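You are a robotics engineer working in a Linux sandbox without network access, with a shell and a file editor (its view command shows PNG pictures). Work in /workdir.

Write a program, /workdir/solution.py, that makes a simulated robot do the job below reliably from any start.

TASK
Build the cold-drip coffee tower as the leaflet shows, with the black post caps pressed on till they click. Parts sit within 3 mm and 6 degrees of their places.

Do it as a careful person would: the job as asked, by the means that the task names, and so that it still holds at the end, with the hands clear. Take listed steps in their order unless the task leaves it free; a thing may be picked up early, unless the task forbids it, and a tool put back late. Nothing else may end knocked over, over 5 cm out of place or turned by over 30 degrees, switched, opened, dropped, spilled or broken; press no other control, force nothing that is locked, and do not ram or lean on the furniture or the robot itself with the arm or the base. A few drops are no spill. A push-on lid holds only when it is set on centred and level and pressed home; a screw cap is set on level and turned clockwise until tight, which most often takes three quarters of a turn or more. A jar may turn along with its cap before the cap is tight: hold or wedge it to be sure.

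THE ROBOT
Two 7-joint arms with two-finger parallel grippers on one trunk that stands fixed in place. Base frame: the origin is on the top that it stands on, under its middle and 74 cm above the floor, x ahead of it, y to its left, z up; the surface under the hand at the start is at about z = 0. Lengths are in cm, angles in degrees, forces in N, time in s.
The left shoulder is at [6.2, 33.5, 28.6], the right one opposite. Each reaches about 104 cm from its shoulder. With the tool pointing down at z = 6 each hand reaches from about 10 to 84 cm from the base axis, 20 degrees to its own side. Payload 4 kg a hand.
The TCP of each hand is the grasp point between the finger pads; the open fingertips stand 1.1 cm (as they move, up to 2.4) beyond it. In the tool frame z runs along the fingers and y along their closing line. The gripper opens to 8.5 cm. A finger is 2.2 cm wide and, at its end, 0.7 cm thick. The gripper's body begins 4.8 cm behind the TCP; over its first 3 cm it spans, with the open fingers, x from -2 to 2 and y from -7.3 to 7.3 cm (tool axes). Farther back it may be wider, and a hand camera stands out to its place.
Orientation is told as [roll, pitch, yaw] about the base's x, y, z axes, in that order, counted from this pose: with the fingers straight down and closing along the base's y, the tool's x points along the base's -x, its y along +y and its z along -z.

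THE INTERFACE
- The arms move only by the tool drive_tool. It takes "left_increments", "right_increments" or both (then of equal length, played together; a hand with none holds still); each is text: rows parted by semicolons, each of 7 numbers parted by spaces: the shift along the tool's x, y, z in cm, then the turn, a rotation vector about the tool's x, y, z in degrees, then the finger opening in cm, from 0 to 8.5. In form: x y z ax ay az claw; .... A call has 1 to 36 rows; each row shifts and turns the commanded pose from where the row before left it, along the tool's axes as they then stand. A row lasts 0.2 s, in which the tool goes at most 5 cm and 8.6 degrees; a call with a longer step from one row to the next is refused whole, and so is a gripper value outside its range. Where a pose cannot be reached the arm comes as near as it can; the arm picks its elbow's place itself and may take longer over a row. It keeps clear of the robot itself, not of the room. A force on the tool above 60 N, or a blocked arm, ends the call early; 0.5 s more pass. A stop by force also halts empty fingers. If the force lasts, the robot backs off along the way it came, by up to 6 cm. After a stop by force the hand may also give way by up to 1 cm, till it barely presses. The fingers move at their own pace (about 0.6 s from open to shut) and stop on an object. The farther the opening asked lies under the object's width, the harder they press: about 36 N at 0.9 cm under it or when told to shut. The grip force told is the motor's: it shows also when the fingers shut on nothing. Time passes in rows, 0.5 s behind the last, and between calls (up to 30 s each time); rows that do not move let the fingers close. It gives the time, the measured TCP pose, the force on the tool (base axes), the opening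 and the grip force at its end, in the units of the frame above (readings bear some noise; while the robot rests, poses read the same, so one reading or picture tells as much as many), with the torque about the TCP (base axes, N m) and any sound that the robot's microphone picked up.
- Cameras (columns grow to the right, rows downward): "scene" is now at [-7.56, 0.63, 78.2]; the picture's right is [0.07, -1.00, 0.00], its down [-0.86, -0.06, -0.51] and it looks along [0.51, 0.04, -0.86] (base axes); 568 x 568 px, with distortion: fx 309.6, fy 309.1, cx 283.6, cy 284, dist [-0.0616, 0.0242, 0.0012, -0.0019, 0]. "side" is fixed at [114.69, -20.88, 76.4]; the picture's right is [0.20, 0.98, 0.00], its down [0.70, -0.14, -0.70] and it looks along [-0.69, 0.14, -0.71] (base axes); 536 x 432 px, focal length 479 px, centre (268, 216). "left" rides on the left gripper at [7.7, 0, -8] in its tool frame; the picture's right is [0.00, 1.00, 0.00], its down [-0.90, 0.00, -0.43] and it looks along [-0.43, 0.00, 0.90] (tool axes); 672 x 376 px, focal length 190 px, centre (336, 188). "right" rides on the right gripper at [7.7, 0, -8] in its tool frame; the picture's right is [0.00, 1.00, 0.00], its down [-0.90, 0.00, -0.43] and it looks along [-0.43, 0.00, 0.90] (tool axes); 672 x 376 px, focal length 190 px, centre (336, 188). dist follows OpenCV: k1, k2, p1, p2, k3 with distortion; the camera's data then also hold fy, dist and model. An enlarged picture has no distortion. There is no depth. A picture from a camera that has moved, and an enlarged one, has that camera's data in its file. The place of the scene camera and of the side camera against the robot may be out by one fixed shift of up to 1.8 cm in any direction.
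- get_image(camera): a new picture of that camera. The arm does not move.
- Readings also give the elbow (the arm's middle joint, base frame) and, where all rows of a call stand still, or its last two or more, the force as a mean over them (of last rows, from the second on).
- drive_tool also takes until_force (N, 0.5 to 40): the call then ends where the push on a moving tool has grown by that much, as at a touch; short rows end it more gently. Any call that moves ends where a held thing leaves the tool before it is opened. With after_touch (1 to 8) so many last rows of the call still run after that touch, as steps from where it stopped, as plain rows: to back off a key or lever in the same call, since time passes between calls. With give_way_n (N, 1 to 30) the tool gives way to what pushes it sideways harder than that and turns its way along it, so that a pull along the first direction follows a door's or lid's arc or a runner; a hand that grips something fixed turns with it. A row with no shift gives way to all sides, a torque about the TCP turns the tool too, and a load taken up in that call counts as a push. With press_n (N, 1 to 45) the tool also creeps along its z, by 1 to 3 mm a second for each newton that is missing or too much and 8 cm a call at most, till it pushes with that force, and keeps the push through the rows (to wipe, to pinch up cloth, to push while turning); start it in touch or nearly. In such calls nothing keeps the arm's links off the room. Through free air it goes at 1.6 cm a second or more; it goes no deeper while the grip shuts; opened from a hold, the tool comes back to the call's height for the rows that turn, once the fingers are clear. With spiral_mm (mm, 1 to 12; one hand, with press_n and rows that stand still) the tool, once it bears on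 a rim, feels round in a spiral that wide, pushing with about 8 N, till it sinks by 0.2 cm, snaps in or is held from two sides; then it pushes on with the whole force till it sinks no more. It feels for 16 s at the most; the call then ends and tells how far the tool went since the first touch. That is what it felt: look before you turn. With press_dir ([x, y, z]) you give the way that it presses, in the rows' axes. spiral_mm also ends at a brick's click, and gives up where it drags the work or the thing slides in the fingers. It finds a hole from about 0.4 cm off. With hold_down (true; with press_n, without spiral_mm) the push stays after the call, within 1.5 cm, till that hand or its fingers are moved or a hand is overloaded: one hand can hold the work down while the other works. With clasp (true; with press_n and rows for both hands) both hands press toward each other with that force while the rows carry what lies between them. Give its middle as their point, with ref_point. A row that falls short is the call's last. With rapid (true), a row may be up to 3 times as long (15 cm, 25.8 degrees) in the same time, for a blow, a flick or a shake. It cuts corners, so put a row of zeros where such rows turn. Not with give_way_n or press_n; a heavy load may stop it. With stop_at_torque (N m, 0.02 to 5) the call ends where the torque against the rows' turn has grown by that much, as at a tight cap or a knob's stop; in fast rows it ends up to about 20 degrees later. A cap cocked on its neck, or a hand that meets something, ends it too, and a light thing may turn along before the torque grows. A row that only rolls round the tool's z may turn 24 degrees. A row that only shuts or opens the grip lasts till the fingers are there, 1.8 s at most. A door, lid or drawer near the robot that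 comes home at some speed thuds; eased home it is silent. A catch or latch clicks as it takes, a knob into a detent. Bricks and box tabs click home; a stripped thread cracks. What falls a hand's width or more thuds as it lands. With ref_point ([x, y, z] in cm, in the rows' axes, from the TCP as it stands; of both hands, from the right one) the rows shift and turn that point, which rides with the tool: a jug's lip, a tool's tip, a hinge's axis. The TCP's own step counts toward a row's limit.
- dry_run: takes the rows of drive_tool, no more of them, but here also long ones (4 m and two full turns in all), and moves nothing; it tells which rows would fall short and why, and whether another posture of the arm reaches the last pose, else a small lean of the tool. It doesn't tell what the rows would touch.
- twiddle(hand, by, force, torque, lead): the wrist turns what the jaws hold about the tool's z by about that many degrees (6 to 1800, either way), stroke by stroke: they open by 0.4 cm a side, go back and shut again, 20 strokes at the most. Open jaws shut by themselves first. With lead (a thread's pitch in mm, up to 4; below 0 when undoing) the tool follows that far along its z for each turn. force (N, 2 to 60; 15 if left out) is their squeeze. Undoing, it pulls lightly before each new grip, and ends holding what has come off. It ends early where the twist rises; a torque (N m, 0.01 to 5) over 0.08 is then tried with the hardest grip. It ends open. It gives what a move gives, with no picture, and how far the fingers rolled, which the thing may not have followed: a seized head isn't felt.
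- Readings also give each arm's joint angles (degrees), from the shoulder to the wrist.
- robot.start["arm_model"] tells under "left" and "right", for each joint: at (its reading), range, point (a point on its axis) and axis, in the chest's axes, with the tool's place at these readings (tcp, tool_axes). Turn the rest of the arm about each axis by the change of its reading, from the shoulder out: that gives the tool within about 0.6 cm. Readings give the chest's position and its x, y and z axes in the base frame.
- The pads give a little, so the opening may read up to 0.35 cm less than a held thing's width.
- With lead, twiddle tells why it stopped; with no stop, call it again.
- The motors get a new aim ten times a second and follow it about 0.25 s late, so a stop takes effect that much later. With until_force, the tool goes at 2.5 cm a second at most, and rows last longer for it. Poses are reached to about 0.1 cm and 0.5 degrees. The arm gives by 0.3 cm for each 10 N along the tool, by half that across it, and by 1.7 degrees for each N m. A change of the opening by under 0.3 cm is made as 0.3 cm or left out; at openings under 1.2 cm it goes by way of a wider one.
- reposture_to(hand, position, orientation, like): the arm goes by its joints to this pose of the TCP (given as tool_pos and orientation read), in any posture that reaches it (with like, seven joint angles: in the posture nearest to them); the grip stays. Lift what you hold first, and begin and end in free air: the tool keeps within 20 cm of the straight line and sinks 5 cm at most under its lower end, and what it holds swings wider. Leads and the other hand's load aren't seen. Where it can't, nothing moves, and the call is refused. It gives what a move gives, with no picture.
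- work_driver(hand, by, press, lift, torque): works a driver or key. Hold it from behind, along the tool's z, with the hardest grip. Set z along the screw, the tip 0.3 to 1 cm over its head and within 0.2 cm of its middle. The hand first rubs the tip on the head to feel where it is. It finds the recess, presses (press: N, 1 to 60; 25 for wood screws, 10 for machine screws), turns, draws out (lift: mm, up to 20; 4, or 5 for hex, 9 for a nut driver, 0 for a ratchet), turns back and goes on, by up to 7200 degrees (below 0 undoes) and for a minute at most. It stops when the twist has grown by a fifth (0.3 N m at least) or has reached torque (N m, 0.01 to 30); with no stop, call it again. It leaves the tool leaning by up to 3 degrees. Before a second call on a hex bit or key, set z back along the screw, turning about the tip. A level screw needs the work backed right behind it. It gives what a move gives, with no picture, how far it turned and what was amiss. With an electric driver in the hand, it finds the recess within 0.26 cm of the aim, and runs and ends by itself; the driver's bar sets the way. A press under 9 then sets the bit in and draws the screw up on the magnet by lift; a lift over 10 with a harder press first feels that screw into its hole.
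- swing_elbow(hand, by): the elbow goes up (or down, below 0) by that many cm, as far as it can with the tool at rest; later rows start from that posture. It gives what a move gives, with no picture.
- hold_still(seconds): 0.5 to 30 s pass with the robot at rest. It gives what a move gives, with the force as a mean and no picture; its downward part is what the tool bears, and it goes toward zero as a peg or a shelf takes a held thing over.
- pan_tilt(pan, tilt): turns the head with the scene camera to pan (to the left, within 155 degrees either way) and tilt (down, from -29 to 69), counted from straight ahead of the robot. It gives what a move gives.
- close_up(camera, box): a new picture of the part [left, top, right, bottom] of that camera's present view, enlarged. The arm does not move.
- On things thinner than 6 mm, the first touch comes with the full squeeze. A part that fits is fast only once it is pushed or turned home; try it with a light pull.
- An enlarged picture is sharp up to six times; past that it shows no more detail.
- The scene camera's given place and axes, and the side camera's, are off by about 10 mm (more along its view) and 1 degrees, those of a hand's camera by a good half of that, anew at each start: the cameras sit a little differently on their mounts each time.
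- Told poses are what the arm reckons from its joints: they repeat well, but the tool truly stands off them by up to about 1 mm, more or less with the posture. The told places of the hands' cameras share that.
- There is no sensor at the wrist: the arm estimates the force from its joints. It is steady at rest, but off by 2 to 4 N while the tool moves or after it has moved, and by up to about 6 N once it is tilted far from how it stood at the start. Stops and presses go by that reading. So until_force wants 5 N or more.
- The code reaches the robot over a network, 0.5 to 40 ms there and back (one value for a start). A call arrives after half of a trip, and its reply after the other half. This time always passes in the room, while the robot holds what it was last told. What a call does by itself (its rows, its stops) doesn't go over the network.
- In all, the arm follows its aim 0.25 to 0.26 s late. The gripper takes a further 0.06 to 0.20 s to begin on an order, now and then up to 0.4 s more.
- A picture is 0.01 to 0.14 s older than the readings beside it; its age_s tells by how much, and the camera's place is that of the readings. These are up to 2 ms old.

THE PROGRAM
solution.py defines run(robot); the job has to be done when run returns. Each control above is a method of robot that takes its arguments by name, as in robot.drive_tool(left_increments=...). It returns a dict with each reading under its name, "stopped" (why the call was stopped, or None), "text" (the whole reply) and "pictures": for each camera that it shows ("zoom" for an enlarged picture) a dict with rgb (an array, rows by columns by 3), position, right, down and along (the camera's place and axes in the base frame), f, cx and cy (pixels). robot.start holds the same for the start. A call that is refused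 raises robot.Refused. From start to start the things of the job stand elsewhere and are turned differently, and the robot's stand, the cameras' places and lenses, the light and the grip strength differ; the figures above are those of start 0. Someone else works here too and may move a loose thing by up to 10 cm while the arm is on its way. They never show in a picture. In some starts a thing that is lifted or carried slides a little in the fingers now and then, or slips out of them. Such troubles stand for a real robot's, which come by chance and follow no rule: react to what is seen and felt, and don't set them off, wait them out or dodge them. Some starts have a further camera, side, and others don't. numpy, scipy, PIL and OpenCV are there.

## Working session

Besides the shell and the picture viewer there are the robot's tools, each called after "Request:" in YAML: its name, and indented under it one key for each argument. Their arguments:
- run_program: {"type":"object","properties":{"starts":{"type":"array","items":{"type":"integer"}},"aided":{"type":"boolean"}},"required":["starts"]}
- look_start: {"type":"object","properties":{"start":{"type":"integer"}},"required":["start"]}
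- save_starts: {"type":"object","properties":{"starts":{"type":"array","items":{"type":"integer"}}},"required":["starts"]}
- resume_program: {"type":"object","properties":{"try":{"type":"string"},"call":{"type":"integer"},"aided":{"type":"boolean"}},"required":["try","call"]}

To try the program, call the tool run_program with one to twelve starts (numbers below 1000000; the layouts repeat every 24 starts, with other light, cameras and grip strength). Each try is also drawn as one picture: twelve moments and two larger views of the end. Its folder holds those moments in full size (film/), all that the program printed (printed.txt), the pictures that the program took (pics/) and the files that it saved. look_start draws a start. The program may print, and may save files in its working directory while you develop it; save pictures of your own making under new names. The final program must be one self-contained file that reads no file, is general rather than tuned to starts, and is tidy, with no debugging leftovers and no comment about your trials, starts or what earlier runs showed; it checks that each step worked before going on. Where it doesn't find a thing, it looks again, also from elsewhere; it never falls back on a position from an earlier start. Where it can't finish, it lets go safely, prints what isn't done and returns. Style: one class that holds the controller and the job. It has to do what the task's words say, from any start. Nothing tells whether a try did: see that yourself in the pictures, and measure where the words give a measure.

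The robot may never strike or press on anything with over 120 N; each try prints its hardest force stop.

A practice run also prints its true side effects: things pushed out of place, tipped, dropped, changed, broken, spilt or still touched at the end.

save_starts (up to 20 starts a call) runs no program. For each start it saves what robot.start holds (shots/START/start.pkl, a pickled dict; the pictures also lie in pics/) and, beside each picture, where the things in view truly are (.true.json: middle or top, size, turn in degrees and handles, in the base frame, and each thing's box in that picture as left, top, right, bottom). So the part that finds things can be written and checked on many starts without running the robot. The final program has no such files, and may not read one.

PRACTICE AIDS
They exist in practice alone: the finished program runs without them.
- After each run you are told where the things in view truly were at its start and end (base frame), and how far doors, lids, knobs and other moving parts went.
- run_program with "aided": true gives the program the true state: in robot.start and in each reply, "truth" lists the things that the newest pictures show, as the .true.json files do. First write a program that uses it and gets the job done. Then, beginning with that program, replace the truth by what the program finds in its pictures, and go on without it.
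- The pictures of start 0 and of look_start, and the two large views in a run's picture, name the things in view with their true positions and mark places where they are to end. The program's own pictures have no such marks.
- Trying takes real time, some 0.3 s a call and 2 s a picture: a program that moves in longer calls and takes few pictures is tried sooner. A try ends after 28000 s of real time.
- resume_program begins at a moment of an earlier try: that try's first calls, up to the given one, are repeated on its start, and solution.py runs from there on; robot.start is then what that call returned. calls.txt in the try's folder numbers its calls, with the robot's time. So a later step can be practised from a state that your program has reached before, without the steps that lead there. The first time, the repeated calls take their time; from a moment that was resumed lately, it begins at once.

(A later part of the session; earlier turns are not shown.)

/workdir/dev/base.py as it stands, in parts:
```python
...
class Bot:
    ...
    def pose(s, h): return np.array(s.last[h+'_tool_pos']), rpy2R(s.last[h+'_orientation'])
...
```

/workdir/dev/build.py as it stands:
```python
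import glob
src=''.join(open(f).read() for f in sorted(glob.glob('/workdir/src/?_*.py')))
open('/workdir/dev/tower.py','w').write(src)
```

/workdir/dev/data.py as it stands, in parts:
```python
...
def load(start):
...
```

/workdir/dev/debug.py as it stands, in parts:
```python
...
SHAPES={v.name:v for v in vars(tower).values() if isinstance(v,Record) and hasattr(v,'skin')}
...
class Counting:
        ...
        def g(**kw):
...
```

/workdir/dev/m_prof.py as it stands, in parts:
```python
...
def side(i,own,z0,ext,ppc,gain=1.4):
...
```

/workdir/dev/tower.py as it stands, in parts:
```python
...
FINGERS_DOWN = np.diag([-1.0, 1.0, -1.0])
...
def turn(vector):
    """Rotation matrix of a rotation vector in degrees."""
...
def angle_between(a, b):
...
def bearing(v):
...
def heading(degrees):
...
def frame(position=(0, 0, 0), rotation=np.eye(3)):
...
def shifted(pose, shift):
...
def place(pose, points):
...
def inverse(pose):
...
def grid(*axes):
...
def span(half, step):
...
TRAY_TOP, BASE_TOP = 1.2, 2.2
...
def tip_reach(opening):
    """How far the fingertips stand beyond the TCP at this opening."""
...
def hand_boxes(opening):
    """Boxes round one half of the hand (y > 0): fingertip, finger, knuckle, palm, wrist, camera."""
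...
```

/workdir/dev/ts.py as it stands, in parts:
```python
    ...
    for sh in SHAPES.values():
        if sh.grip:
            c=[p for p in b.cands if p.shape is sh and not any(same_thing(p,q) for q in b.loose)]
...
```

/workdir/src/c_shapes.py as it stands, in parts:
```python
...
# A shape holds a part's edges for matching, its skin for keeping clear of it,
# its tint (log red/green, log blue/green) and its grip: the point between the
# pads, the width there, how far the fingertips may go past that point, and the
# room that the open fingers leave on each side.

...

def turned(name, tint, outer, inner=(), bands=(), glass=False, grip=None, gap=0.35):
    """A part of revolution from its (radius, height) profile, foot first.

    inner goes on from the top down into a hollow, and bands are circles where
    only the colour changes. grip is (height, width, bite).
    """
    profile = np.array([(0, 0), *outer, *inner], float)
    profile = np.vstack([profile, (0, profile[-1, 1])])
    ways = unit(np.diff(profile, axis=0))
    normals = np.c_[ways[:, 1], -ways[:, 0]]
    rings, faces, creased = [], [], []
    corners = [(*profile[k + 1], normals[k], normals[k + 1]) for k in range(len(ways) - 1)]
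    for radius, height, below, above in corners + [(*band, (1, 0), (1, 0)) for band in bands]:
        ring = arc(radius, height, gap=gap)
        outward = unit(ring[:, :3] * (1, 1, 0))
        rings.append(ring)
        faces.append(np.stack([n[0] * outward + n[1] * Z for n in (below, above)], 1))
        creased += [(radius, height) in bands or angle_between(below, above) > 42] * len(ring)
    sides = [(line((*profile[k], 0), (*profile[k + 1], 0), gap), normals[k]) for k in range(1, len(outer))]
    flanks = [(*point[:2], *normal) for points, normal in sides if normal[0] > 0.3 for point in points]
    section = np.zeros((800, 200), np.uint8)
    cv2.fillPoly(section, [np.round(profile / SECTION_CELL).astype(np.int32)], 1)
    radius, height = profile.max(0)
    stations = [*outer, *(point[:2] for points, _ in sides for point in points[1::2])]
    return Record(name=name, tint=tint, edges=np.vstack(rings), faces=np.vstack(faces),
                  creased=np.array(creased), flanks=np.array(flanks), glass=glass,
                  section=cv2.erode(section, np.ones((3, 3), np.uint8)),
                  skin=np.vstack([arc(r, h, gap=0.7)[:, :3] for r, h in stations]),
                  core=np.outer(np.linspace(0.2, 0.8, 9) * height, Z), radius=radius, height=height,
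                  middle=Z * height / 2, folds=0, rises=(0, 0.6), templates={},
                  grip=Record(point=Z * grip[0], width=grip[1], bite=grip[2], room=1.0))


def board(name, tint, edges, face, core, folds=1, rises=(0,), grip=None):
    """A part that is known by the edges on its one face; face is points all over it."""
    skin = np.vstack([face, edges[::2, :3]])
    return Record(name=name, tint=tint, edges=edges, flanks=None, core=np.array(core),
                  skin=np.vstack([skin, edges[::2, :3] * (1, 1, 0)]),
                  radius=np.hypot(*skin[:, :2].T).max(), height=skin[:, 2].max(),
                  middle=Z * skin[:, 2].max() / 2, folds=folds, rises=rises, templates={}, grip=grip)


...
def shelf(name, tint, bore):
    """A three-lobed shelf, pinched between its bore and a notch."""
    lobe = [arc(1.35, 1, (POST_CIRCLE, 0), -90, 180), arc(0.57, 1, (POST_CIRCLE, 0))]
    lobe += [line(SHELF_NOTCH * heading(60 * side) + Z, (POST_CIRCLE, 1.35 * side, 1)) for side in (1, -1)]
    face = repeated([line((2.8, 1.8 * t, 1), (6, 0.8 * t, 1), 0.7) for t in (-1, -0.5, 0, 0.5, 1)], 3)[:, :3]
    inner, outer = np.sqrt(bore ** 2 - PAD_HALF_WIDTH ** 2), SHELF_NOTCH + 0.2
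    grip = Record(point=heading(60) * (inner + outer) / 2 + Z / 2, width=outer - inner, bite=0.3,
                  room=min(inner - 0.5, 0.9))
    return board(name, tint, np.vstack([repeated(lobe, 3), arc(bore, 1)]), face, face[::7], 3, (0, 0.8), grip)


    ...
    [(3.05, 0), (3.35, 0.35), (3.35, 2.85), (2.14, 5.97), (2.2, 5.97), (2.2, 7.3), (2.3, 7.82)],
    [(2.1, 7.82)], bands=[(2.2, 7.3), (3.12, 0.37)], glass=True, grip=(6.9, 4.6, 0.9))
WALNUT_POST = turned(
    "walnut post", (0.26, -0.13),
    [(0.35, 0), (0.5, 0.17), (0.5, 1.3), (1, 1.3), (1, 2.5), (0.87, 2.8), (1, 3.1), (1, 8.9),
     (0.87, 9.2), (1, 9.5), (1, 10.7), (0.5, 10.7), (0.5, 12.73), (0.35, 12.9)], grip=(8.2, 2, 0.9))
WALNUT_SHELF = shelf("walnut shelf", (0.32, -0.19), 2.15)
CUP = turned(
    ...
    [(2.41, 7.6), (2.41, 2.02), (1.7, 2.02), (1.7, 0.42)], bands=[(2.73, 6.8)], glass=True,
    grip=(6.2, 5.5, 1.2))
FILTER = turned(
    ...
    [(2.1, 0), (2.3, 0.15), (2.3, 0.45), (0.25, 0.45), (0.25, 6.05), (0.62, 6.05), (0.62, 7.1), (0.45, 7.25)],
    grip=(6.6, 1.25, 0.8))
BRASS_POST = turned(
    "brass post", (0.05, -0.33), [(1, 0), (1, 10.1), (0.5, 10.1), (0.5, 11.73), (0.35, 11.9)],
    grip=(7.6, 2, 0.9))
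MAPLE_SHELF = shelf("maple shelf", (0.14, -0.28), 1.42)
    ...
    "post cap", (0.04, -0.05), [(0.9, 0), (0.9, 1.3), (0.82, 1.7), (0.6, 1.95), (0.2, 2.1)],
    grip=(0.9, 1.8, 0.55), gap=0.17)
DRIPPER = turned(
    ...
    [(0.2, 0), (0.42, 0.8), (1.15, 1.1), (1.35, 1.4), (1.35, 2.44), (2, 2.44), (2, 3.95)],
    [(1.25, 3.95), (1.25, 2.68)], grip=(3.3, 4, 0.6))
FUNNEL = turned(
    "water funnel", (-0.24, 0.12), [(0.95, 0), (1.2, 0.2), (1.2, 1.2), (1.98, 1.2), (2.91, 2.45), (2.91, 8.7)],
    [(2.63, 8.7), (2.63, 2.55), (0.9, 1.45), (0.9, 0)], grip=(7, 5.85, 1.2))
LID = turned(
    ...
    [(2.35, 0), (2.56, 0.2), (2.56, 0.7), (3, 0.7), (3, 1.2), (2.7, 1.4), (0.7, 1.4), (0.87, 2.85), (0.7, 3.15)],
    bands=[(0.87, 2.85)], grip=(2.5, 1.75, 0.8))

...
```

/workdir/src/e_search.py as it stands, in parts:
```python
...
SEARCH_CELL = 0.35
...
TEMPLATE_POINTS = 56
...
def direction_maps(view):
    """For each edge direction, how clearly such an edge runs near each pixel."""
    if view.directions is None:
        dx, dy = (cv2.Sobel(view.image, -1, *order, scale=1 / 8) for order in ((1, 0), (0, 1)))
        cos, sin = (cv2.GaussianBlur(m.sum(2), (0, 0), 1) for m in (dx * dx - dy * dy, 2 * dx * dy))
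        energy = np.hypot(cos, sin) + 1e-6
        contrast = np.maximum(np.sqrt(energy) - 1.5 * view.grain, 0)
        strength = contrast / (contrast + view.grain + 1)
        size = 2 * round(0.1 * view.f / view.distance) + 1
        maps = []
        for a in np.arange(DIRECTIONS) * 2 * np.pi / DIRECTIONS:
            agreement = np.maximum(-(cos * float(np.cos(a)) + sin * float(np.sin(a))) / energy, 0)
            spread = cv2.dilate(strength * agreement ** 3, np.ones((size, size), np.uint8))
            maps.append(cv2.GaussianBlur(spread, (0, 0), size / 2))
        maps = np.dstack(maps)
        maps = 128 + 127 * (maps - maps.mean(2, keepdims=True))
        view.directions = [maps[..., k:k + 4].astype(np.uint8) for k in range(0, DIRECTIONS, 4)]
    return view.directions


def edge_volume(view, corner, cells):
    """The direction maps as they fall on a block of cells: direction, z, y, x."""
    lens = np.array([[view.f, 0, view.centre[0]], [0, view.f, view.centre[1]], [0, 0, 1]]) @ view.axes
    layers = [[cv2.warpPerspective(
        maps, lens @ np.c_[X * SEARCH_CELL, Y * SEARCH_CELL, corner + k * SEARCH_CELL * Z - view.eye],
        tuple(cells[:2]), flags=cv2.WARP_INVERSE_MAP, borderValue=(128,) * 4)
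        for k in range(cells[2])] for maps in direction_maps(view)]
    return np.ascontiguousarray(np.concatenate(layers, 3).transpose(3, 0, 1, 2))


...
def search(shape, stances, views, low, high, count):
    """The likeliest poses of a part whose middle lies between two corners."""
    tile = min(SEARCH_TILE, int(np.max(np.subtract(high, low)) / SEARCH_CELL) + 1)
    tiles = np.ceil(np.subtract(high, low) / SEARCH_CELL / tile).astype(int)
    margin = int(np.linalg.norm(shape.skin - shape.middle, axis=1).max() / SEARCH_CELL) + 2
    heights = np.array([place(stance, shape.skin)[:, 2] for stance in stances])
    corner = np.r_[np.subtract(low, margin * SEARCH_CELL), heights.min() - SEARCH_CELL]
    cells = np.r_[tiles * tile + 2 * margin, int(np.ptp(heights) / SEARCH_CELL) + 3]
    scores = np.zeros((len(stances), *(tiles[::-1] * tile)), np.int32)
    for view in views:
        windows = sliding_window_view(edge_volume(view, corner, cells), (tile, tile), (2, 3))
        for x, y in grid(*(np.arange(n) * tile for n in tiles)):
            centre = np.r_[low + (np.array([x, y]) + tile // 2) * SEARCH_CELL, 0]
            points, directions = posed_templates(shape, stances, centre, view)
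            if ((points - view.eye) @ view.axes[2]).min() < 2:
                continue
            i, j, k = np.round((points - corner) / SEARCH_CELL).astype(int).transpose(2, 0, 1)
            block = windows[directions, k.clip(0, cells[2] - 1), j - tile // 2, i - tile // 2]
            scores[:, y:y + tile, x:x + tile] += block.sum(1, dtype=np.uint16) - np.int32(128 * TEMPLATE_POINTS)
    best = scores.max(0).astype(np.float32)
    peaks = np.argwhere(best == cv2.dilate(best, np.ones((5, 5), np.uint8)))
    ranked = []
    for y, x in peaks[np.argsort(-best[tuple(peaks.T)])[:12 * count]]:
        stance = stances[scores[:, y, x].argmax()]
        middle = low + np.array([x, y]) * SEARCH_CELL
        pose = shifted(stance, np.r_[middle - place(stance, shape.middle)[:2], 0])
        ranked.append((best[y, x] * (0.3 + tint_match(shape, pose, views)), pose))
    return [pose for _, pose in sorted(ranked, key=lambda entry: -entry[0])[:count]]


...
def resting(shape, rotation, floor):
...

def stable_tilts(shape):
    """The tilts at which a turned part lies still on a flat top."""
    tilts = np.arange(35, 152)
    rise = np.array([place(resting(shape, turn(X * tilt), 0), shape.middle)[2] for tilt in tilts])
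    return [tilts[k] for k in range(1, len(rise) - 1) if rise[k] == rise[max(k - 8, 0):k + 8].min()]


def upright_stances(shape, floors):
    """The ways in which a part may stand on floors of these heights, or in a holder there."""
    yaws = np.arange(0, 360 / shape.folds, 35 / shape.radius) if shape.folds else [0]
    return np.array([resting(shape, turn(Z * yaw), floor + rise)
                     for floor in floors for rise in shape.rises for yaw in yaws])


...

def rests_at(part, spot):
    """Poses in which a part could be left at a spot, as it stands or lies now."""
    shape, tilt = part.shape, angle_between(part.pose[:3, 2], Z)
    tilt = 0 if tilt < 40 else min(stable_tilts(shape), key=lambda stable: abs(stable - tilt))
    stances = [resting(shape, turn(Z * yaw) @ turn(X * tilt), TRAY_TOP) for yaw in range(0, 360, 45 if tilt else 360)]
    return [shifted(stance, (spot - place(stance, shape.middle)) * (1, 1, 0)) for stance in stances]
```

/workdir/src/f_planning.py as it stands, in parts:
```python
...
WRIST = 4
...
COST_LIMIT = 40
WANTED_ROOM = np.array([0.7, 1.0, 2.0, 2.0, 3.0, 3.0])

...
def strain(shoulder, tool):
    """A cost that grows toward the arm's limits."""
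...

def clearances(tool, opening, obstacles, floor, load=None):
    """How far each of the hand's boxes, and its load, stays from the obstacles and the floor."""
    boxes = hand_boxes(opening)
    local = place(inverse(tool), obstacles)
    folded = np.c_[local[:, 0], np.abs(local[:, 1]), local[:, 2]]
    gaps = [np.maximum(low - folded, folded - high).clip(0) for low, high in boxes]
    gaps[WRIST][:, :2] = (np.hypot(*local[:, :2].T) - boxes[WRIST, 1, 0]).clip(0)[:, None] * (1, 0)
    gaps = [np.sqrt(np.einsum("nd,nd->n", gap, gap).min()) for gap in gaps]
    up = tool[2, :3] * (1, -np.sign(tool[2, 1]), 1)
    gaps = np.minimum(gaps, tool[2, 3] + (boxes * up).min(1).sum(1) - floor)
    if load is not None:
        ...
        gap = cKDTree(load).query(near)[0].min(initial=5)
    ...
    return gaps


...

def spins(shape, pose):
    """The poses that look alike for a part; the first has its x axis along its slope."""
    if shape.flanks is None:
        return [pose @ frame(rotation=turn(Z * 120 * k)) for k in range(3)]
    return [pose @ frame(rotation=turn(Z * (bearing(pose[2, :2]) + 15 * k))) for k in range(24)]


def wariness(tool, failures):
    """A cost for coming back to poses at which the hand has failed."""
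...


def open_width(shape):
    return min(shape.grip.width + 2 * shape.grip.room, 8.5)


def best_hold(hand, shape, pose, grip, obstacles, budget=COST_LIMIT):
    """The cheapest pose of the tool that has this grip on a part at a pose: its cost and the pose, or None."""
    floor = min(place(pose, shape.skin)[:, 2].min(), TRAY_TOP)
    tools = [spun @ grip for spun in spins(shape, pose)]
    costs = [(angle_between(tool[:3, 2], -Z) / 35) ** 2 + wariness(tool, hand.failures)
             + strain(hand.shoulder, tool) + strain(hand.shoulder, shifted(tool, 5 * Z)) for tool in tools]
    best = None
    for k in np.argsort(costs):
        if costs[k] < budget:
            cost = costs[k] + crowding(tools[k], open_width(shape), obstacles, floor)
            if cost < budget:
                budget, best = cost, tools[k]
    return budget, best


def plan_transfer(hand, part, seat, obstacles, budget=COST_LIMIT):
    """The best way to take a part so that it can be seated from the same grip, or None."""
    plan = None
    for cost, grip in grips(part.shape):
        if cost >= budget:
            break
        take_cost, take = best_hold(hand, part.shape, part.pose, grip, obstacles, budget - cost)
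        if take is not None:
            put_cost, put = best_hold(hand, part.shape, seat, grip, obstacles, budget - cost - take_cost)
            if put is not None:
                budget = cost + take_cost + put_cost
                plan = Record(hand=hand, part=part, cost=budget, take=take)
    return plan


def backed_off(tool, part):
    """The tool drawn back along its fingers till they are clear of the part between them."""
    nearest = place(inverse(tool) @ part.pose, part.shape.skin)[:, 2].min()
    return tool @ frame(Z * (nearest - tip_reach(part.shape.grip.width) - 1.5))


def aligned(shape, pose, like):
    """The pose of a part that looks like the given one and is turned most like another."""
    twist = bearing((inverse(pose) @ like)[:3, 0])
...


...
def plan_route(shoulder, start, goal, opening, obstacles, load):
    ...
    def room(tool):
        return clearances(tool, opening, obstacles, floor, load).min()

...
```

```bash
cd /workdir; for s in 25 28 29 32 34 36; do echo == $s; grep -h "bearer maple" runs/017_start$s/log.txt | awk '{printf "%s%s%s | ", $4,$5,$6} END{print ""}'; grep -h "touch at\|check" runs/017_start$s/log.txt | tail -6 | cut -c1-70 | paste - -;  done; sed -n '/^post cap/,/^brass dripper/p' runs/017_start34/log.txt | grep "touch\|press\|crown\| N:\|SOUND\|shove" | cut -c1-120
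```

```text
== 25
[45.71-7.7923.25] | [45.72-7.7423.23] | [45.73-7.7923.24] | [45.77-7.8823.25] | 
   touch at [ 0.   -0.1   0.01] [1.4, -2.0, 2.9] lean 0	   check 0.80 [-0.02 -0.08 -0.  ] tilt 0.1
   touch at [-0.03  0.04 -0.02] [0.6, -1.0, 6.6] lean 1	   check 0.83 [-0.05  0.03  0.01] tilt 0.0
   touch at [ 0.03 -0.04 -0.05] [-1.3, -1.0, 5.9] lean 16	   check 0.80 [-0.01 -0.02 -0.05] tilt 0.2
== 28
[45.91-8.0323.23] | [45.9-8.0223.24] | [45.95-8.0323.28] | [45.92-7.9223.27] | 
   touch at [-0.01 -0.04 -0.03] [0.9, 2.1, 9.4] lean 0	   check 0.80 [ 0.01 -0.04  0.  ] tilt 0.3
   touch at [0.03 0.02 0.02] [1.0, -0.1, 0.8] lean 0	   check 0.86 [-0.01 -0.01 -0.  ] tilt 0.0
   touch at [-0.02 -0.03 -0.04] [1.0, 0.2, 7.6] lean 12	   check 0.83 [-0.06 -0.05 -0.  ] tilt 0.3
== 29
[43.28-7.4223.22] | [43.29-7.3723.23] | [43.29-7.4623.25] | [43.04-7.3323.27] | 
   touch at [-0.   -0.07  0.06] [-0.2, -1.6, -2.1] lean 1	   check 0.82 [-0.06  0.01 -0.05] tilt 0.2
   touch at [0.01 0.02 0.04] [1.3, -1.7, 0.3] lean 0	   check 0.85 [ 0.04 -0.03  0.04] tilt 0.0
   touch at [-0.07 -0.09 -0.04] [-1.7, -3.2, 4.6] lean 0	   check 0.80 [ 0.02 -0.09 -0.03] tilt 0.1
== 32
[44.476.2723.3 | [44.496.2523.26] | [44.396.1523.21] | [44.436.1523.25] | 
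   touch at [-0.04 -0.12 -0.08] [0.2, -0.2, 6.9] lean 0	   check 0.82 [-0.04 -0.11 -0.03] tilt 0.3
   touch at [-0.06  0.02 -0.05] [2.9, -0.8, 1.2] lean 0	   check 0.84 [-0.02 -0.   -0.01] tilt 0.0
   touch at [ 0.04 -0.06 -0.02] [-0.5, 0.4, 7.0] lean 16	   check 0.81 [ 0.03 -0.06 -0.04] tilt 0.2
== 34
[43.21-2.1723.26] | [43.23-2.1323.25] | [43.25-2.1723.23] | [43.17-2.2523.26] | 
   touch at [-0.   -0.12  0.  ] [-1.5, 2.0, -0.2] lean 1	   check 0.79 [ 0.02 -0.11 -0.03] tilt 0.3
   touch at [-0.05 -0.07 -0.01] [-1.0, 0.6, -1.0] lean 1	   check 0.84 [-0.03 -0.04 -0.01] tilt 0.1
   touch at [ 0.03 -0.02 -0.03] [0.5, 2.3, 6.0] lean 1	   check 0.79 [ 0.07 -0.05 -0.02] tilt 0.1
== 36
[46.254.0523.26] | [46.34.0723.29] | [46.34.0323.24] | [46.194.23.26] | 
   touch at [ 0.09 -0.02 -0.03] [0.4, 2.7, 5.3] lean 1	   check 0.84 [ 0.06 -0.02 -0.03] tilt 0.1
   touch at [-0.06 -0.06 -0.03] [1.7, 2.6, 7.0] lean 1	   check 0.87 [-0.06 -0.05 -0.01] tilt 0.1
   touch at [-0.04 -0.01 -0.1 ] [2.2, 0.4, 7.6] lean 1	   check 0.81 [-0.01  0.03 -0.01] tilt 0.3
   touch at [0.08 0.08 0.13] [-0.1, 1.8, 1.7] lean 0
   SOUND heard: snap ['heard']
   pressing [44.13  4.62 26.49] [0.3, 2.6, 14.4]
   pressed to [ 0.12  0.14 -0.01] [0.8, 1.5, 10.8]
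   touch at [0.03 0.   0.1 ] [0.3, 1.2, 4.4] lean 0
   pressing [37.18 -4.5  26.73] [-0.6, 1.0, 14.9]
   pressed to [0.06 0.07 0.1 ] [0.8, 0.7, 7.0]
   crown at -0.06
   SOUND heard: snap ['heard']
   pressing [37.33 -4.53 28.21] [0.2, 1.5, 24.7]
   25 N: -0.17 True [1.3, 2.2, 12.8]
   touch at [0.07 0.1  0.28] [0.8, 1.1, 3.0] lean 0
   pressing [48.57 -6.01 27.  ] [1.0, 1.2, 14.5]
   pressed to [0.08 0.09 0.26] [1.2, 2.2, 10.6]
   crown at -0.03
   SOUND heard: snap ['heard']
   pressing [48.66 -6.1  28.17] [0.0, 1.9, 25.0]
   25 N: -0.19 True [0.1, 1.5, 15.3]
```

```bash
cd /workdir; sed -n '/^maple shelf/,/^post cap/p' runs/017_start34/log.txt | grep -v "^   [a-z ]* \[.*tilt [0-9.]* [0-9.]*$" | cut -c1-150 | head -70; ls runs/017_start34/dbg | grep maple | head -20
```

```text
maple shelf, right hand, t 535.8 [43.7, 12.9, 15.2, 91.2, -3.2, 76.1, 7.0]
   maple shelf [ 55.07 -24.14   2.58] tilt 0.1 0.88 cost 0.1 lean 0
   confirm 0.85 [ 0.02 -0.    0.01]
   confirm 0.86 [ 0.   -0.02  0.  ]
   grip 2.55 32.9 [1.5, 1.6, 0.9]
stopped: stopped in row 5 (right hand): the held thing left the tool; the commanded pose is now the measured one
SETBACK the maple shelf is not in the fingers 547.7
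@call 442 troubled True real 1004
base [43.15 -2.23  0.06] 0.33 old 0.34
spots 13 [(21, 30), (42, 30), (51, 27)]
stock 
   maple shelf [ 54.81 -24.22   2.52] tilt 0.3 0.83 
   post cap [ 45.03 -24.05   2.25] tilt 0.3 0.75 
   post cap [ 39.54 -21.55   2.24] tilt 0.5 0.75 
   post cap [ 45.03 -19.05   2.25] tilt 0.1 0.74 
   water funnel [36.19 37.29  5.58] tilt 0.0 0.72 
   brass dripper [37.52 21.63  3.13] tilt 0.2 0.71 
@call 504 troubled False real 1073
maple shelf, right hand, t 577.0 [-9.7, 11.1, 8.5, 80.7, -1.7, 88.5, 2.1]
   maple shelf [ 54.86 -24.22   2.57] tilt 0.1 0.86 cost 0.1 lean 0
   confirm 0.85 [ 0.03 -0.04  0.01]
SETBACK the fingers met something at the maple shelf 613.8
@call 513 troubled True real 1101
base [43.16 -2.22  0.05] 0.33 old 0.37
spots 11 [(18, 30), (45, 33)]
stock 
   post cap [ 39.54 -21.55   2.27] tilt 0.4 0.77 
   brass dripper [37.52 21.66  3.19] tilt 0.1 0.76 
   post cap [ 45.03 -24.05   2.24] tilt 0.7 0.76 
   post cap [ 45.04 -19.07   2.27] tilt 0.9 0.74 
   water funnel [36.2  37.28  5.63] tilt 0.1 0.73 
   funnel lid [60.89 48.22  1.68] tilt 0.3 0.64 
@call 573 troubled False real 1170
maple shelf, right hand, t 642.2 [-7.2, 10.9, 11.5, 81.1, -2.1, 88.1, 2.4]
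   maple shelf [ 54.92 -24.24   2.54] tilt 0.3 0.84 cost 0.1 lean 0
   confirm 0.78 [-0.01  0.02  0.01]
   confirm 0.83 [0.01 0.02 0.03]
   grip 2.55 33.1 [0.5, 2.0, 2.3]
   held 0.75 w 2.55 foot [ 0.03  0.16 -0.05] turn [-0.   0.1  0.1]
   bearer brass post [44.03  4.29 18.67] tilt 0.1 0.65 moved [-0.04 -0.    0.01]
   bearer brass post [37.11 -4.74 18.66] tilt 0.1 0.68 moved [ 0.   -0.02  0.06]
   bearer brass post [48.44 -6.22 18.69] tilt 0.0 0.69 moved [-0.04  0.    0.02]
   held 0.74 w 2.55 foot [ 0.03 -0.03 -0.01] turn [ 0.  -0.1 -0. ]
   held 0.77 w 2.55 foot [ 0.02 -0.    0.04] turn [-0.   0.1 -0. ]
   touch at [ 0.03  0.04 -0.11] [0.3, 1.1, 8.3] lean 0
   check 0.76 [ 0.03  0.   -0.07] tilt 0.1
   TRUE maple shelf | right [-1.5 -0.7] 23.2 0 own [ 0.04 -0.01]
@call 601 troubled False real 1229
post cap, right hand, t 705.6 [51.0, 31.0, 0.2, 65.3, -0.2, 83.7, -57.9]
114_near_mapleshelf.jpg
115_near_mapleshelf.jpg
116_confirm_mapleshelf.jpg
117_confirm_mapleshelf.jpg
118_near_mapleshelf.jpg
119_near_mapleshelf.jpg
120_confirm_mapleshelf.jpg
121_near_mapleshelf.jpg
122_near_mapleshelf.jpg
123_confirm_mapleshelf.jpg
124_confirm_mapleshelf.jpg
125_held_mapleshelf.jpg
128_held_mapleshelf.jpg
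129_held_mapleshelf.jpg
130_check_mapleshelf.jpg
131_check_mapleshelf.jpg
137_seat_mapleshelf.jpg
138_seat_mapleshelf.jpg
148_seat_mapleshelf.jpg
149_seat_mapleshelf.jpg
```

```bash
cd /workdir; cat > dev/held.py <<'EOF'
import sys,re,glob,numpy as np
for d in sorted(glob.glob(f'/workdir/runs/{sys.argv[1]}_*')):
    part='';k=0
    for l in open(d+'/log.txt'):
        if 'hand, t' in l: part=l.split(' hand')[0]; k=0
        m=re.match(r'\s+held (\S+) w (\S+) foot \[(.*?)\] turn \[(.*?)\]',l)
        if m:
            k+=1; f=np.array(m[3].split(),float); t=np.array(m[4].split(),float)
            if np.linalg.norm(f)>float(sys.argv[2]) or np.linalg.norm(t)>2.5 or float(m[1])<0.35: print(d[-7:],part,k,l.strip()[:90])
EOF
python3 dev/held.py 017 0.25;  sed -n '/^walnut shelf/,/^brewing cup/p' runs/017_start32/log.txt | grep -v "^   [a-z ]* \[.*tilt [0-9.]* [0-9.]* *$" | cut -c1-150 | head -40
```

```text
start28 walnut post, right 1 held 0.66 w 1.96 foot [-0.05  0.02  1.39] turn [ 0.2 -0.6  0. ]
start28 maple shelf, right 2 held 0.79 w 2.56 foot [-0.04 -0.04  0.32] turn [0.3 0.1 0. ]
start28 funnel lid, left 1 held 0.69 w 1.76 foot [ 0.29 -0.06  0.03] turn [0.  3.2 0. ]
start29 brewing cup, left 2 held 0.56 w 5.36 foot [-0.    0.1   0.44] turn [-0.2 -0.7 -0. ]
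start29 steel filter, left 1 held 0.69 w 1.24 foot [-0.02  0.07  0.25] turn [-0.1 -0.2 -0. ]
start29 brass dripper, left 3 held 0.68 w 3.84 foot [0.06 0.02 0.42] turn [-0.  -0.2 -0. ]
start32 walnut shelf, left 2 held 0.82 w 1.77 foot [0.02 0.01 0.34] turn [ 0.2  0.3 -0. ]
start32 brass post, right 1 held 0.63 w 1.92 foot [-0.32 -0.06  1.77] turn [ 0.5 -3.   0.2]
start34 carafe, left 1 held 0.59 w 4.45 foot [-0.19  0.12 -0.16] turn [-0.   0.2  0. ]
start34 walnut post, right 1 held 0.47 w 1.98 foot [-0.96 -0.03  1.8 ] turn [ 0.2 -7.5  0.2]
start34 walnut post, right 2 held 0.67 w 1.98 foot [1.01 0.02 0.62] turn [0.1 7.4 0. ]
start34 brewing cup, left 1 held 0.40 w 5.43 foot [0.23 0.09 1.64] turn [ 0.1  2.4 -0.1]
walnut shelf, right hand, t 272.3 [38.9, 32.9, -12.0, 80.7, 7.1, 67.1, 2.1]
   walnut shelf [ 58.64 -31.36   2.61] tilt 0.2 0.77 cost 0.0 lean 0
   confirm 0.71 [ 0.01 -0.01 -0.  ]
   confirm 0.70 [-0.01 -0.02 -0.02]
   grip 1.77 37.1 [-0.1, -0.4, 0.3]
   held 0.69 w 1.77 foot [0.1  0.03 0.07] turn [ 0.1 -0.  -0. ]
stopped: stopped in row 15 (right hand): the held thing left the tool; the commanded pose is now the measured one
   SOUND heard: thud ['heard']
SETBACK stopped in row 15 (right hand): the held thing left the tool; the commanded pose is now the measured one 288.8
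@call 209 troubled True real 638
base [44.36  6.17  0.06] 0.41 old 0.40
spots 1 [(42, 30)]
stock 
@call 269 troubled False real 723
walnut shelf, left hand, t 316.1 [-3.2, 11.4, 16.7, 80.6, -3.1, 88.8, 3.9]
   walnut shelf [48.86 -8.03  2.24] tilt 12.4 0.80 cost 0.4 lean 12
   confirm 0.83 [ 0.01 -0.    0.  ]
   confirm 0.81 [-0.01 -0.01  0.02]
   grip 1.77 36.8 [-0.5, 0.3, 0.3]
   held 0.75 w 1.77 foot [ 0.14  0.01 -0.09] turn [ 0.2 -0.4 -0. ]
   bearer walnut post [37.68  5.77  7.48] tilt 0.3 0.64 moved [-0.15 -0.12 -0.04]
   bearer walnut post [47.91  0.58  7.45] tilt 0.1 0.68 moved [-0.09 -0.16 -0.06]
   bearer walnut post [47.3  11.98  7.49] tilt 0.0 0.65 moved [-0.11 -0.16 -0.11]
   held 0.82 w 1.77 foot [0.02 0.01 0.34] turn [ 0.2  0.3 -0. ]
   held 0.81 w 1.77 foot [-0.04  0.02 -0.  ] turn [ 0.  -0.1  0.1]
   touch at [ 0.07 -0.06  0.05] [2.2, -2.0, 0.7] lean 1
   check 0.73 [ 0.06 -0.09  0.02] tilt 0.2
   TRUE walnut shelf | left [-1.6 -0.1] 12.2 0 own [ 0.04 -0.1 ]
@call 297 troubled False real 796
brewing cup, left hand, t 380.1 [20.6, 44.5, -11.1, 61.1, 7.4, 75.4, 56.7]
```

```bash
cd /workdir; cat dev/sheet.py; python3 - <<'EOF'
import cv2,numpy as np,glob
fs=['runs/017_start34/dbg/114_near_mapleshelf.jpg','runs/017_start34/dbg/116_confirm_mapleshelf.jpg']+sorted(glob.glob('runs/017_start34/dbg/*near_walnutshelf*'))+sorted(glob.glob('runs/017_start34/dbg/*held_walnutshelf*'))[:1]+sorted(glob.glob('runs/017_start34/dbg/*near_postcap*'))[:1]
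ims=[cv2.imread(f) for f in fs]
cv2.imwrite('pics/m1.png',np.vstack([np.hstack(ims[i:i+2]) for i in (0,2,4)]))
EOF
```

```text
import sys,pickle
from PIL import Image, ImageDraw
def sheet(ims,out,cols=3,scale=1.0,labels=None):
    ims=[Image.fromarray(i) if not isinstance(i,Image.Image) else i for i in ims]
    w=int(max(i.width for i in ims)*scale);h=int(max(i.height for i in ims)*scale)
    rows=(len(ims)+cols-1)//cols
    W=Image.new('RGB',(w*cols,h*rows))
    for k,i in enumerate(ims):
        W.paste(i.resize((int(i.width*scale),int(i.height*scale)),Image.LANCZOS),((k%cols)*w,(k//cols)*h))
        if labels: ImageDraw.Draw(W).text(((k%cols)*w+3,(k//cols)*h+3),str(labels[k]),fill=(255,255,0))
    W.save(out)
if __name__=='__main__':
    L=pickle.load(open(sys.argv[1],'rb'))
    idx=eval(sys.argv[4]) if len(sys.argv)>4 else range(len(L))
    idx=list(idx)
    sheet([L[i]['rgb'] for i in idx],'/workdir/pics/m1.png',int(sys.argv[2]),float(sys.argv[3]),[f"{i} {L[i].get('tag','')}" for i in idx])
```

View /workdir/pics/m1.png

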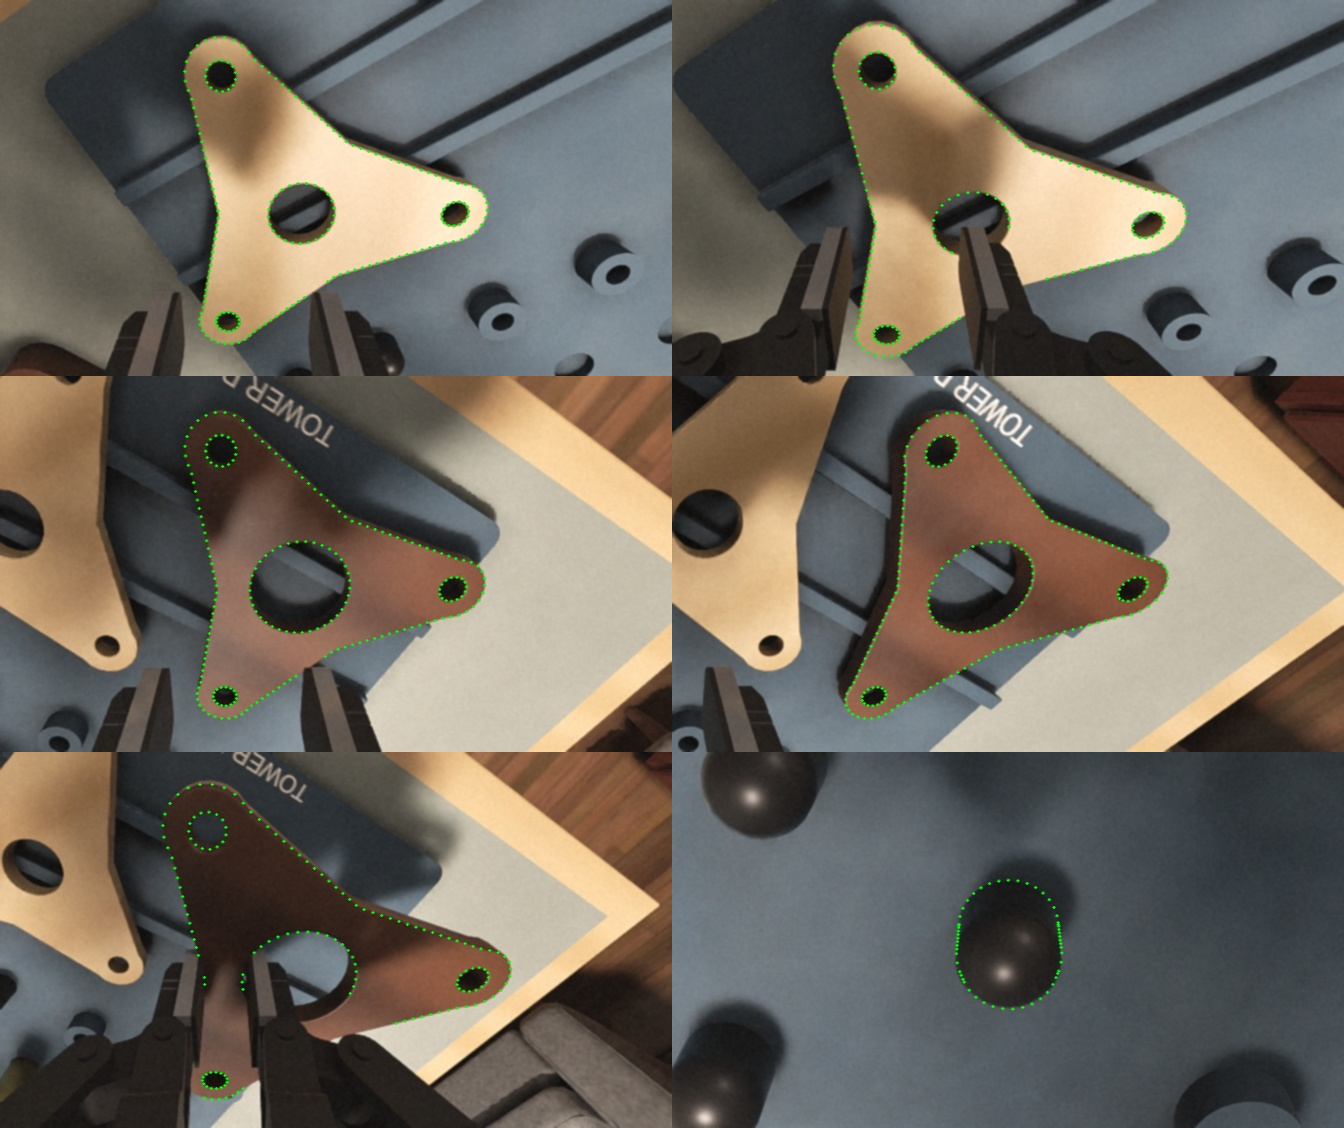

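```bash
cd /workdir; cp -r src dev/src_v1; python3 - <<'EOF'
def edit(p,*pairs):
    s=open(p).read()
    for a,b in pairs:
        assert s.count(a)>=1,(p,a)
        s=s.replace(a,b)
    open(p,'w').write(s)
edit('src/c_shapes.py',
("its tint (log red/green, log blue/green) and its grip: the point between the\n# pads, the width there, how far the fingertips may go past that point, and the\n# room that the open fingers leave on each side.",
 "its tint (log red/green, log blue/green) and its handles: the point between\n# the pads, the width there, how far the fingertips may go past that point, and\n# the room that the open fingers leave on each side."),
("def turned(name, tint, outer, inner=(), bands=(), glass=False, grip=None, gap=0.35):","def turned(name, tint, outer, inner=(), bands=(), glass=False, handles=(), gap=0.35):"),
("only the colour changes. grip is (height, width, bite).","only the colour changes. A handle is given as (height, width, bite)."),
("""folds=0, rises=(0, 0.6), templates={},
                  grip=Record(point=Z * grip[0], width=grip[1], bite=grip[2], room=1.0))""",
"""folds=0, rises=(0, 0.6), steady=outer[0][0] > 0.15 * height,
                  handles=[Record(point=Z * at, width=width, bite=bite, room=1.0) for at, width, bite in handles],
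                  templates={}, grips=[])"""),
("rises=(0,), grip=None):","rises=(0,), handles=()):"),
("folds=folds, rises=rises, templates={}, grip=grip)","folds=folds, rises=rises, steady=True,\n                  handles=handles, templates={}, grips=[])"),
("""    grip = Record(point=heading(60) * (inner + outer) / 2 + Z / 2, width=outer - inner, bite=0.3,
                  room=min(inner - 0.5, 0.9))""","""    handle = Record(point=heading(60) * (inner + outer) / 2 + Z / 2, width=outer - inner, bite=0.35,
                    room=min(inner - 0.4, 0.9))"""),
("3, (0, 0.8), grip)","3, (0, 0.8), [handle])"),
("glass=True, grip=(6.9, 4.6, 0.9))","glass=True,\n    handles=[(6.9, 4.6, 0.9), (1.7, 6.7, 0.9)])"),
("(0.35, 12.9)], grip=(8.2, 2, 0.9))","(0.35, 12.9)],\n    handles=[(8.2, 2, 0.9), (5.2, 2, 0.9)])"),
("grip=(6.2, 5.5, 1.2))","handles=[(6.2, 5.5, 1.2), (3.6, 5.5, 1.2)])"),
("grip=(6.6, 1.25, 0.8))","handles=[(6.6, 1.25, 0.8), (3.2, 0.5, 0.8)])"),
("grip=(7.6, 2, 0.9))","handles=[(7.6, 2, 0.9), (4.6, 2, 0.9)])"),
("grip=(0.9, 1.8, 0.55), gap","handles=[(0.9, 1.8, 0.55)], gap"),
("grip=(3.3, 4, 0.6))","handles=[(3.3, 4, 0.6), (1.7, 2.7, 0.6)])"),
("grip=(7, 5.85, 1.2))","handles=[(7, 5.85, 1.2), (4.4, 5.85, 1.2)])"),
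("grip=(2.5, 1.75, 0.8))","handles=[(2.5, 1.75, 0.8), (0.95, 6, 0.6)])"),
)
edit('src/e_search.py',
("""        maps = []
        for a in np.arange(DIRECTIONS) * 2 * np.pi / DIRECTIONS:
            agreement = np.maximum(-(cos * float(np.cos(a)) + sin * float(np.sin(a))) / energy, 0)
            spread = cv2.dilate(strength * agreement ** 3, np.ones((size, size), np.uint8))
            maps.append(cv2.GaussianBlur(spread, (0, 0), size / 2))
        maps = np.dstack(maps)
        maps = 128 + 127 * (maps - maps.mean(2, keepdims=True))
        view.directions = [maps[..., k:k + 4].astype(np.uint8) for k in range(0, DIRECTIONS, 4)]
""","""        maps = []
        for a in np.arange(DIRECTIONS) * 2 * np.pi / DIRECTIONS:
            agreement = np.maximum(-(cos * float(np.cos(a)) + sin * float(np.sin(a))) / energy, 0)
            spread = cv2.dilate(strength * agreement ** 3, np.ones((size, size), np.uint8))
            maps.append(cv2.convertScaleAbs(cv2.GaussianBlur(spread, (0, 0), size / 2), alpha=127))
        offset = 128 - (sum(maps, np.int16([0])) // DIRECTIONS).astype(np.uint8)
        view.directions = [np.dstack(maps[k:k + 4]) + offset[..., None] for k in range(0, DIRECTIONS, 4)]
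"""),
("""        dx, dy = (cv2.Sobel(view.image, -1, *order, scale=1 / 8) for order in ((1, 0), (0, 1)))
        cos, sin = (cv2.GaussianBlur(m.sum(2), (0, 0), 1) for m in (dx * dx - dy * dy, 2 * dx * dy))
""","""        cos, sin = 0, 0
        for channel in cv2.split(view.image):
            dx, dy = (cv2.Sobel(channel, -1, *order, scale=1 / 8) for order in ((1, 0), (0, 1)))
            cos += cv2.GaussianBlur(dx * dx - dy * dy, (0, 0), 1)
            sin += cv2.GaussianBlur(2 * dx * dy, (0, 0), 1)
"""),
("""    layers = [[cv2.warpPerspective(
        maps, lens @ np.c_[X * SEARCH_CELL, Y * SEARCH_CELL, corner + k * SEARCH_CELL * Z - view.eye],
        tuple(cells[:2]), flags=cv2.WARP_INVERSE_MAP, borderValue=(128,) * 4)
        for k in range(cells[2])] for maps in direction_maps(view)]
    return np.ascontiguousarray(np.concatenate(layers, 3).transpose(3, 0, 1, 2))
""","""    volume = np.empty((DIRECTIONS, *cells[::-1]), np.uint8)
    for k in range(cells[2]):
        plane = lens @ np.c_[X * SEARCH_CELL, Y * SEARCH_CELL, corner + k * SEARCH_CELL * Z - view.eye]
        layers = [cv2.warpPerspective(maps, plane, tuple(cells[:2]), flags=cv2.WARP_INVERSE_MAP, borderValue=(128,) * 4)
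                  for maps in direction_maps(view)]
        volume[:, k] = np.dstack(layers).transpose(2, 0, 1)
    return volume
"""),
("np.int32)\n    for view in views:","np.int16)\n    for view in views:"),
("            scores[:, y:y + tile, x:x + tile] += block.sum(1, dtype=np.uint16) - np.int32(128 * TEMPLATE_POINTS)\n",
 "            scores[:, y:y + tile, x:x + tile] += (block.sum(1, dtype=np.int16) - 128 * TEMPLATE_POINTS) // 4\n        del windows\n"),
)
EOF
cd dev; sed -i 's/sh.grip:/sh.handles:/' ts.py; python3 mem.py
```

```text
import (98, 98)
load (178, 179)
views (335, 335)
maps (463, 463) 1.4536831378936768
leaflet (464, 593) 4.11600923538208
stock (501, 593) 53.3600754737854
```

```bash
cd /workdir; cat > dev/ed.py <<'EOF'
def edit(p,*pairs):
    p='/workdir/'+p; s=open(p).read()
    for a,b in pairs:
        assert s.count(a)>=1,(p,a)
        s=s.replace(a,b)
    open(p,'w').write(s)
def between(p,start,end,new):
    p='/workdir/'+p; s=open(p).read()
    i=s.index(start); j=s.index(end,i+1) if end else len(s)
    open(p,'w').write(s[:i]+new+s[j:])
EOF
cd dev; python3 - <<'EOF'
from ed import *
F='src/f_planning.py'
between(F,'def clearances(','def spins(','''def gaps_to_hand(points, opening):
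    """How far each of the hand's boxes stays from points in the tool's frame, up to FAR."""
    boxes = hand_boxes(opening)
    points = np.c_[points[:, 0], np.abs(points[:, 1]), points[:, 2]]
    points = points[np.all((points > boxes.min((0, 1)) - FAR) & (points < boxes.max((0, 1)) + FAR), 1)]
    gaps = [np.maximum(low - points, points - high).clip(0) for low, high in boxes]
    gaps[WRIST][:, :2] = (np.hypot(*points[:, :2].T) - boxes[WRIST, 1, 0]).clip(0)[:, None] * (1, 0)
    return np.sqrt([np.einsum("nd,nd->n", gap, gap).min(initial=FAR ** 2) for gap in gaps])


def gaps_to_floor(tool, opening, floor):
    up = tool[2, :3] * (1, -np.sign(tool[2, 1]), 1)
    return tool[2, 3] + (hand_boxes(opening) * up).min(1).sum(1) - floor


def clearance(tool, opening, obstacles, floor, load=None):
    """How far the hand and its load stay from the obstacles and the floor."""
    local = place(inverse(tool), obstacles)
    gaps = [*gaps_to_hand(local, opening), *gaps_to_floor(tool, opening, floor)]
    if load is not None:
        near = local[np.all((local > load.min(0) - FAR) & (local < load.max(0) + FAR), 1)]
        gaps += [cKDTree(load).query(near)[0].min(initial=FAR), place(tool, load)[:, 2].min() - floor]
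    return min(gaps)


def crowding(tool, grip, obstacles, floor):
    """A cost that grows as the hand, open or shut, comes near things."""
    gaps = np.minimum(*(gaps_to_floor(tool, opening, floor) for opening in (grip.width, grip.opening)))
    if gaps.min() > LEAST_ROOM:
        local = place(inverse(tool), obstacles)
        gaps = np.min([gaps, gaps_to_hand(local, grip.opening), gaps_to_hand(local, grip.width)], 0)
    return 2 * ((1 - gaps / WANTED_ROOM).clip(0) ** 2).sum() if gaps.min() > LEAST_ROOM else np.inf


def grips(shape):
    """Ways to hold a part, the best first, each with the tool's pose in the part's frame.

    At each handle the fingers may be pitched off the part's axis, bite less deep, or stand aside.
    """
    pitches, flips, per_degree = (span(15, 5), (0, 180), 0.4) if shape.folds else (span(165, 15), (0,), 0.08)
    for rank, handle in enumerate([] if shape.grips else shape.handles):
        across = turn(Z * (bearing(handle.point) - 90)) @ FINGERS_DOWN
        opening = min(handle.width + 2 * handle.room, 8.5)
        for pitch, flip, bite, aside in grid(pitches, flips, np.arange(handle.bite, 0.1, -0.2)[:3], (0, 0.6, -0.6)):
            rotation = across @ turn(Y * pitch) @ turn(Z * flip)
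            tool = frame(handle.point + rotation @ (aside, 0, bite - tip_reach(handle.width)), rotation)
            skin = place(inverse(tool), shape.skin)
            if (abs(pitch) > 15 or not aside) and all(gaps_to_hand(skin, w).all() for w in (handle.width + 0.3, opening)):
                cost = 2 * rank + per_degree * abs(pitch) + 2 * abs(aside) + 5 * (1 - bite / handle.bite)
                shape.grips.append(Record(tool=tool, cost=cost, width=handle.width, opening=opening))
    return sorted(shape.grips, key=lambda grip: grip.cost)


''')
between(F,'def open_width(','def aligned(','''def best_hold(hand, shape, pose, grip, obstacles, budget=COST_LIMIT):
    """The cheapest pose of the tool that has this grip on a part at a pose: its cost and the pose, or None."""
    floor = min(place(pose, shape.skin)[:, 2].min(), TRAY_TOP)
    best = None
    for tool in spins(shape, pose) @ grip.tool:
        cost = (angle_between(tool[:3, 2], -Z) / 35) ** 2
        if cost < budget and gaps_to_floor(tool, grip.width, floor).min() > LEAST_ROOM:
            cost += strain(hand.shoulder, tool) + strain(hand.shoulder, shifted(tool, 5 * Z))
            cost += wariness(tool, hand.failures)
            cost += crowding(tool, grip, obstacles, floor) if cost < budget else 0
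            if cost < budget:
                budget, best = cost, tool
    return budget, best


def plan_transfer(hand, part, target, obstacles, budget=COST_LIMIT):
    """The best way to take a part so that it can be left at a pose from the same grip, or None."""
    plan = None
    for grip in grips(part.shape):
        if grip.cost >= budget:
            break
        take_cost, take = best_hold(hand, part.shape, part.pose, grip, obstacles, budget - grip.cost)
        if take is not None:
            put_cost, put = best_hold(hand, part.shape, target, grip, obstacles, budget - grip.cost - take_cost)
            if put is not None:
                budget = grip.cost + take_cost + put_cost
                plan = Record(hand=hand, part=part, grip=grip, take=take, cost=budget)
    return plan


def backed_off(tool, part, grip):
    """The tool drawn back along its fingers till they are clear of the part between them."""
    skin = place(inverse(tool) @ part.pose, part.shape.skin)
    nearest = skin[np.abs(skin[:, 0]) < 4, 2].min(initial=0)
    return tool @ frame(Z * (nearest - tip_reach(grip.width) - 1.5))


''')
between(F,'def spins(','def wariness(','''def spins(shape, pose):
    """The poses that look alike for a part; the first has its x axis along its slope."""
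    first, count = (0, shape.folds) if shape.folds else (bearing(pose[2, :2]), 24)
    return np.array([pose @ frame(rotation=turn(Z * (first + 360 * k / count))) for k in range(count)])


''')
edit(F,("clearances(tool, opening, obstacles, floor, load).min()","clearance(tool, opening, obstacles, floor, load)"),
("WANTED_ROOM =","LEAST_ROOM, FAR = 0.08, 4\nWANTED_ROOM ="))
E='src/e_search.py'
between(E,'def stable_tilts(','def upright_stances(','''def stable_tilts(shape):
    """The tilts at which a turned part lies still on a flat top."""
    rise = np.array([place(resting(shape, turn(X * tilt), 0), shape.middle)[2] for tilt in range(181)])
    return [tilt for tilt in range(35, 181) if rise[tilt] == rise[tilt - 8:tilt + 8].min()]


''')
between(E,'def rests_at(',None,'''def rests_at(shape, spot):
    """Poses in which a part could be left at a spot: standing, if it can, or lying."""
    tilts = [] if shape.folds else [tilt for tilt in stable_tilts(shape) if tilt < 120]
    rotations = [np.eye(3)] * shape.steady + [turn(Z * yaw) @ turn(X * tilt) for tilt in tilts for yaw in range(0, 360, 45)]
    stances = [resting(shape, rotation, TRAY_TOP) for rotation in rotations]
    return [shifted(stance, (spot - place(stance, shape.middle)) * (1, 1, 0)) for stance in stances]


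''')
EOF
python3 - <<'EOF'
from debug import *
for n,s in SHAPES.items():
    if s.handles:
        t=time.time(); g=grips(s)
        P={}
        for x in g: P.setdefault(round(x.width,1),set()).add(round(angle_between(x.tool[:3,2],-Z)))
        print(n,len(g),f'{time.time()-t:.1f}s',s.steady,[] if s.folds else stable_tilts(s),{w:sorted(p) for w,p in P.items()},'first',g[0].cost,g[0].tool[:3,3].round(2))
EOF
```

```text
carafe 291 0.1s True [102, 180] {4.6: [0, 15, 30, 45, 60, 75, 90, 105, 120], 6.7: [45, 60, 75, 90, 105, 120, 135, 150, 165]} first 0.0 [0.   0.   8.16]
walnut post 349 0.1s False [90] {2: [0, 15, 30, 45, 60, 75, 90, 105, 120, 135, 150, 165]} first 0.0 [0.   0.   9.73]
walnut shelf 28 0.0s True [] {np.float64(1.9): [0, 5, 10, 15]} first 0.0 [1.4  2.42 2.58]
brewing cup 342 0.1s True [90, 180] {5.5: [0, 15, 30, 45, 60, 75, 90, 105, 120, 135, 150, 165]} first 0.0 [0.   0.   6.99]
steel filter 255 0.1s True [104, 180] {1.2: [0, 15, 30, 45, 60, 75, 90, 105, 120, 135], 0.5: [30, 45, 60, 75, 90, 105, 120]} first 0.0 [0.   0.   8.25]
brass post 351 0.1s False [90] {2: [0, 15, 30, 45, 60, 75, 90, 105, 120, 135, 150, 165]} first 0.0 [0.   0.   9.13]
maple shelf 2 0.0s True [] {np.float64(2.9): [0]} first 2.8571428571428577 [1.16 2.01 2.72]
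post cap 189 0.0s True [90, 159, 180] {1.8: [0, 15, 30, 45, 60, 75, 90, 105, 120, 135, 150, 165]} first 0.0 [0.   0.   2.79]
brass dripper 235 0.1s False [56, 180] {4: [0, 15, 30, 45, 60, 75, 90, 105, 120, 135, 150, 165], 2.7: [90, 105, 120, 135, 150, 165]} first 0.0 [0.   0.   4.95]
water funnel 342 0.1s False [90, 180] {5.8: [0, 15, 30, 45, 60, 75, 90, 105, 120, 135, 150, 165]} first 0.0 [0.   0.   7.71]
funnel lid 236 0.1s True [140, 180] {1.8: [0, 15, 30, 45, 60, 75, 90], 6: [0, 15, 30, 45, 60, 75, 90, 105, 120, 135, 150, 165]} first 0.0 [0.   0.   4.14]
```

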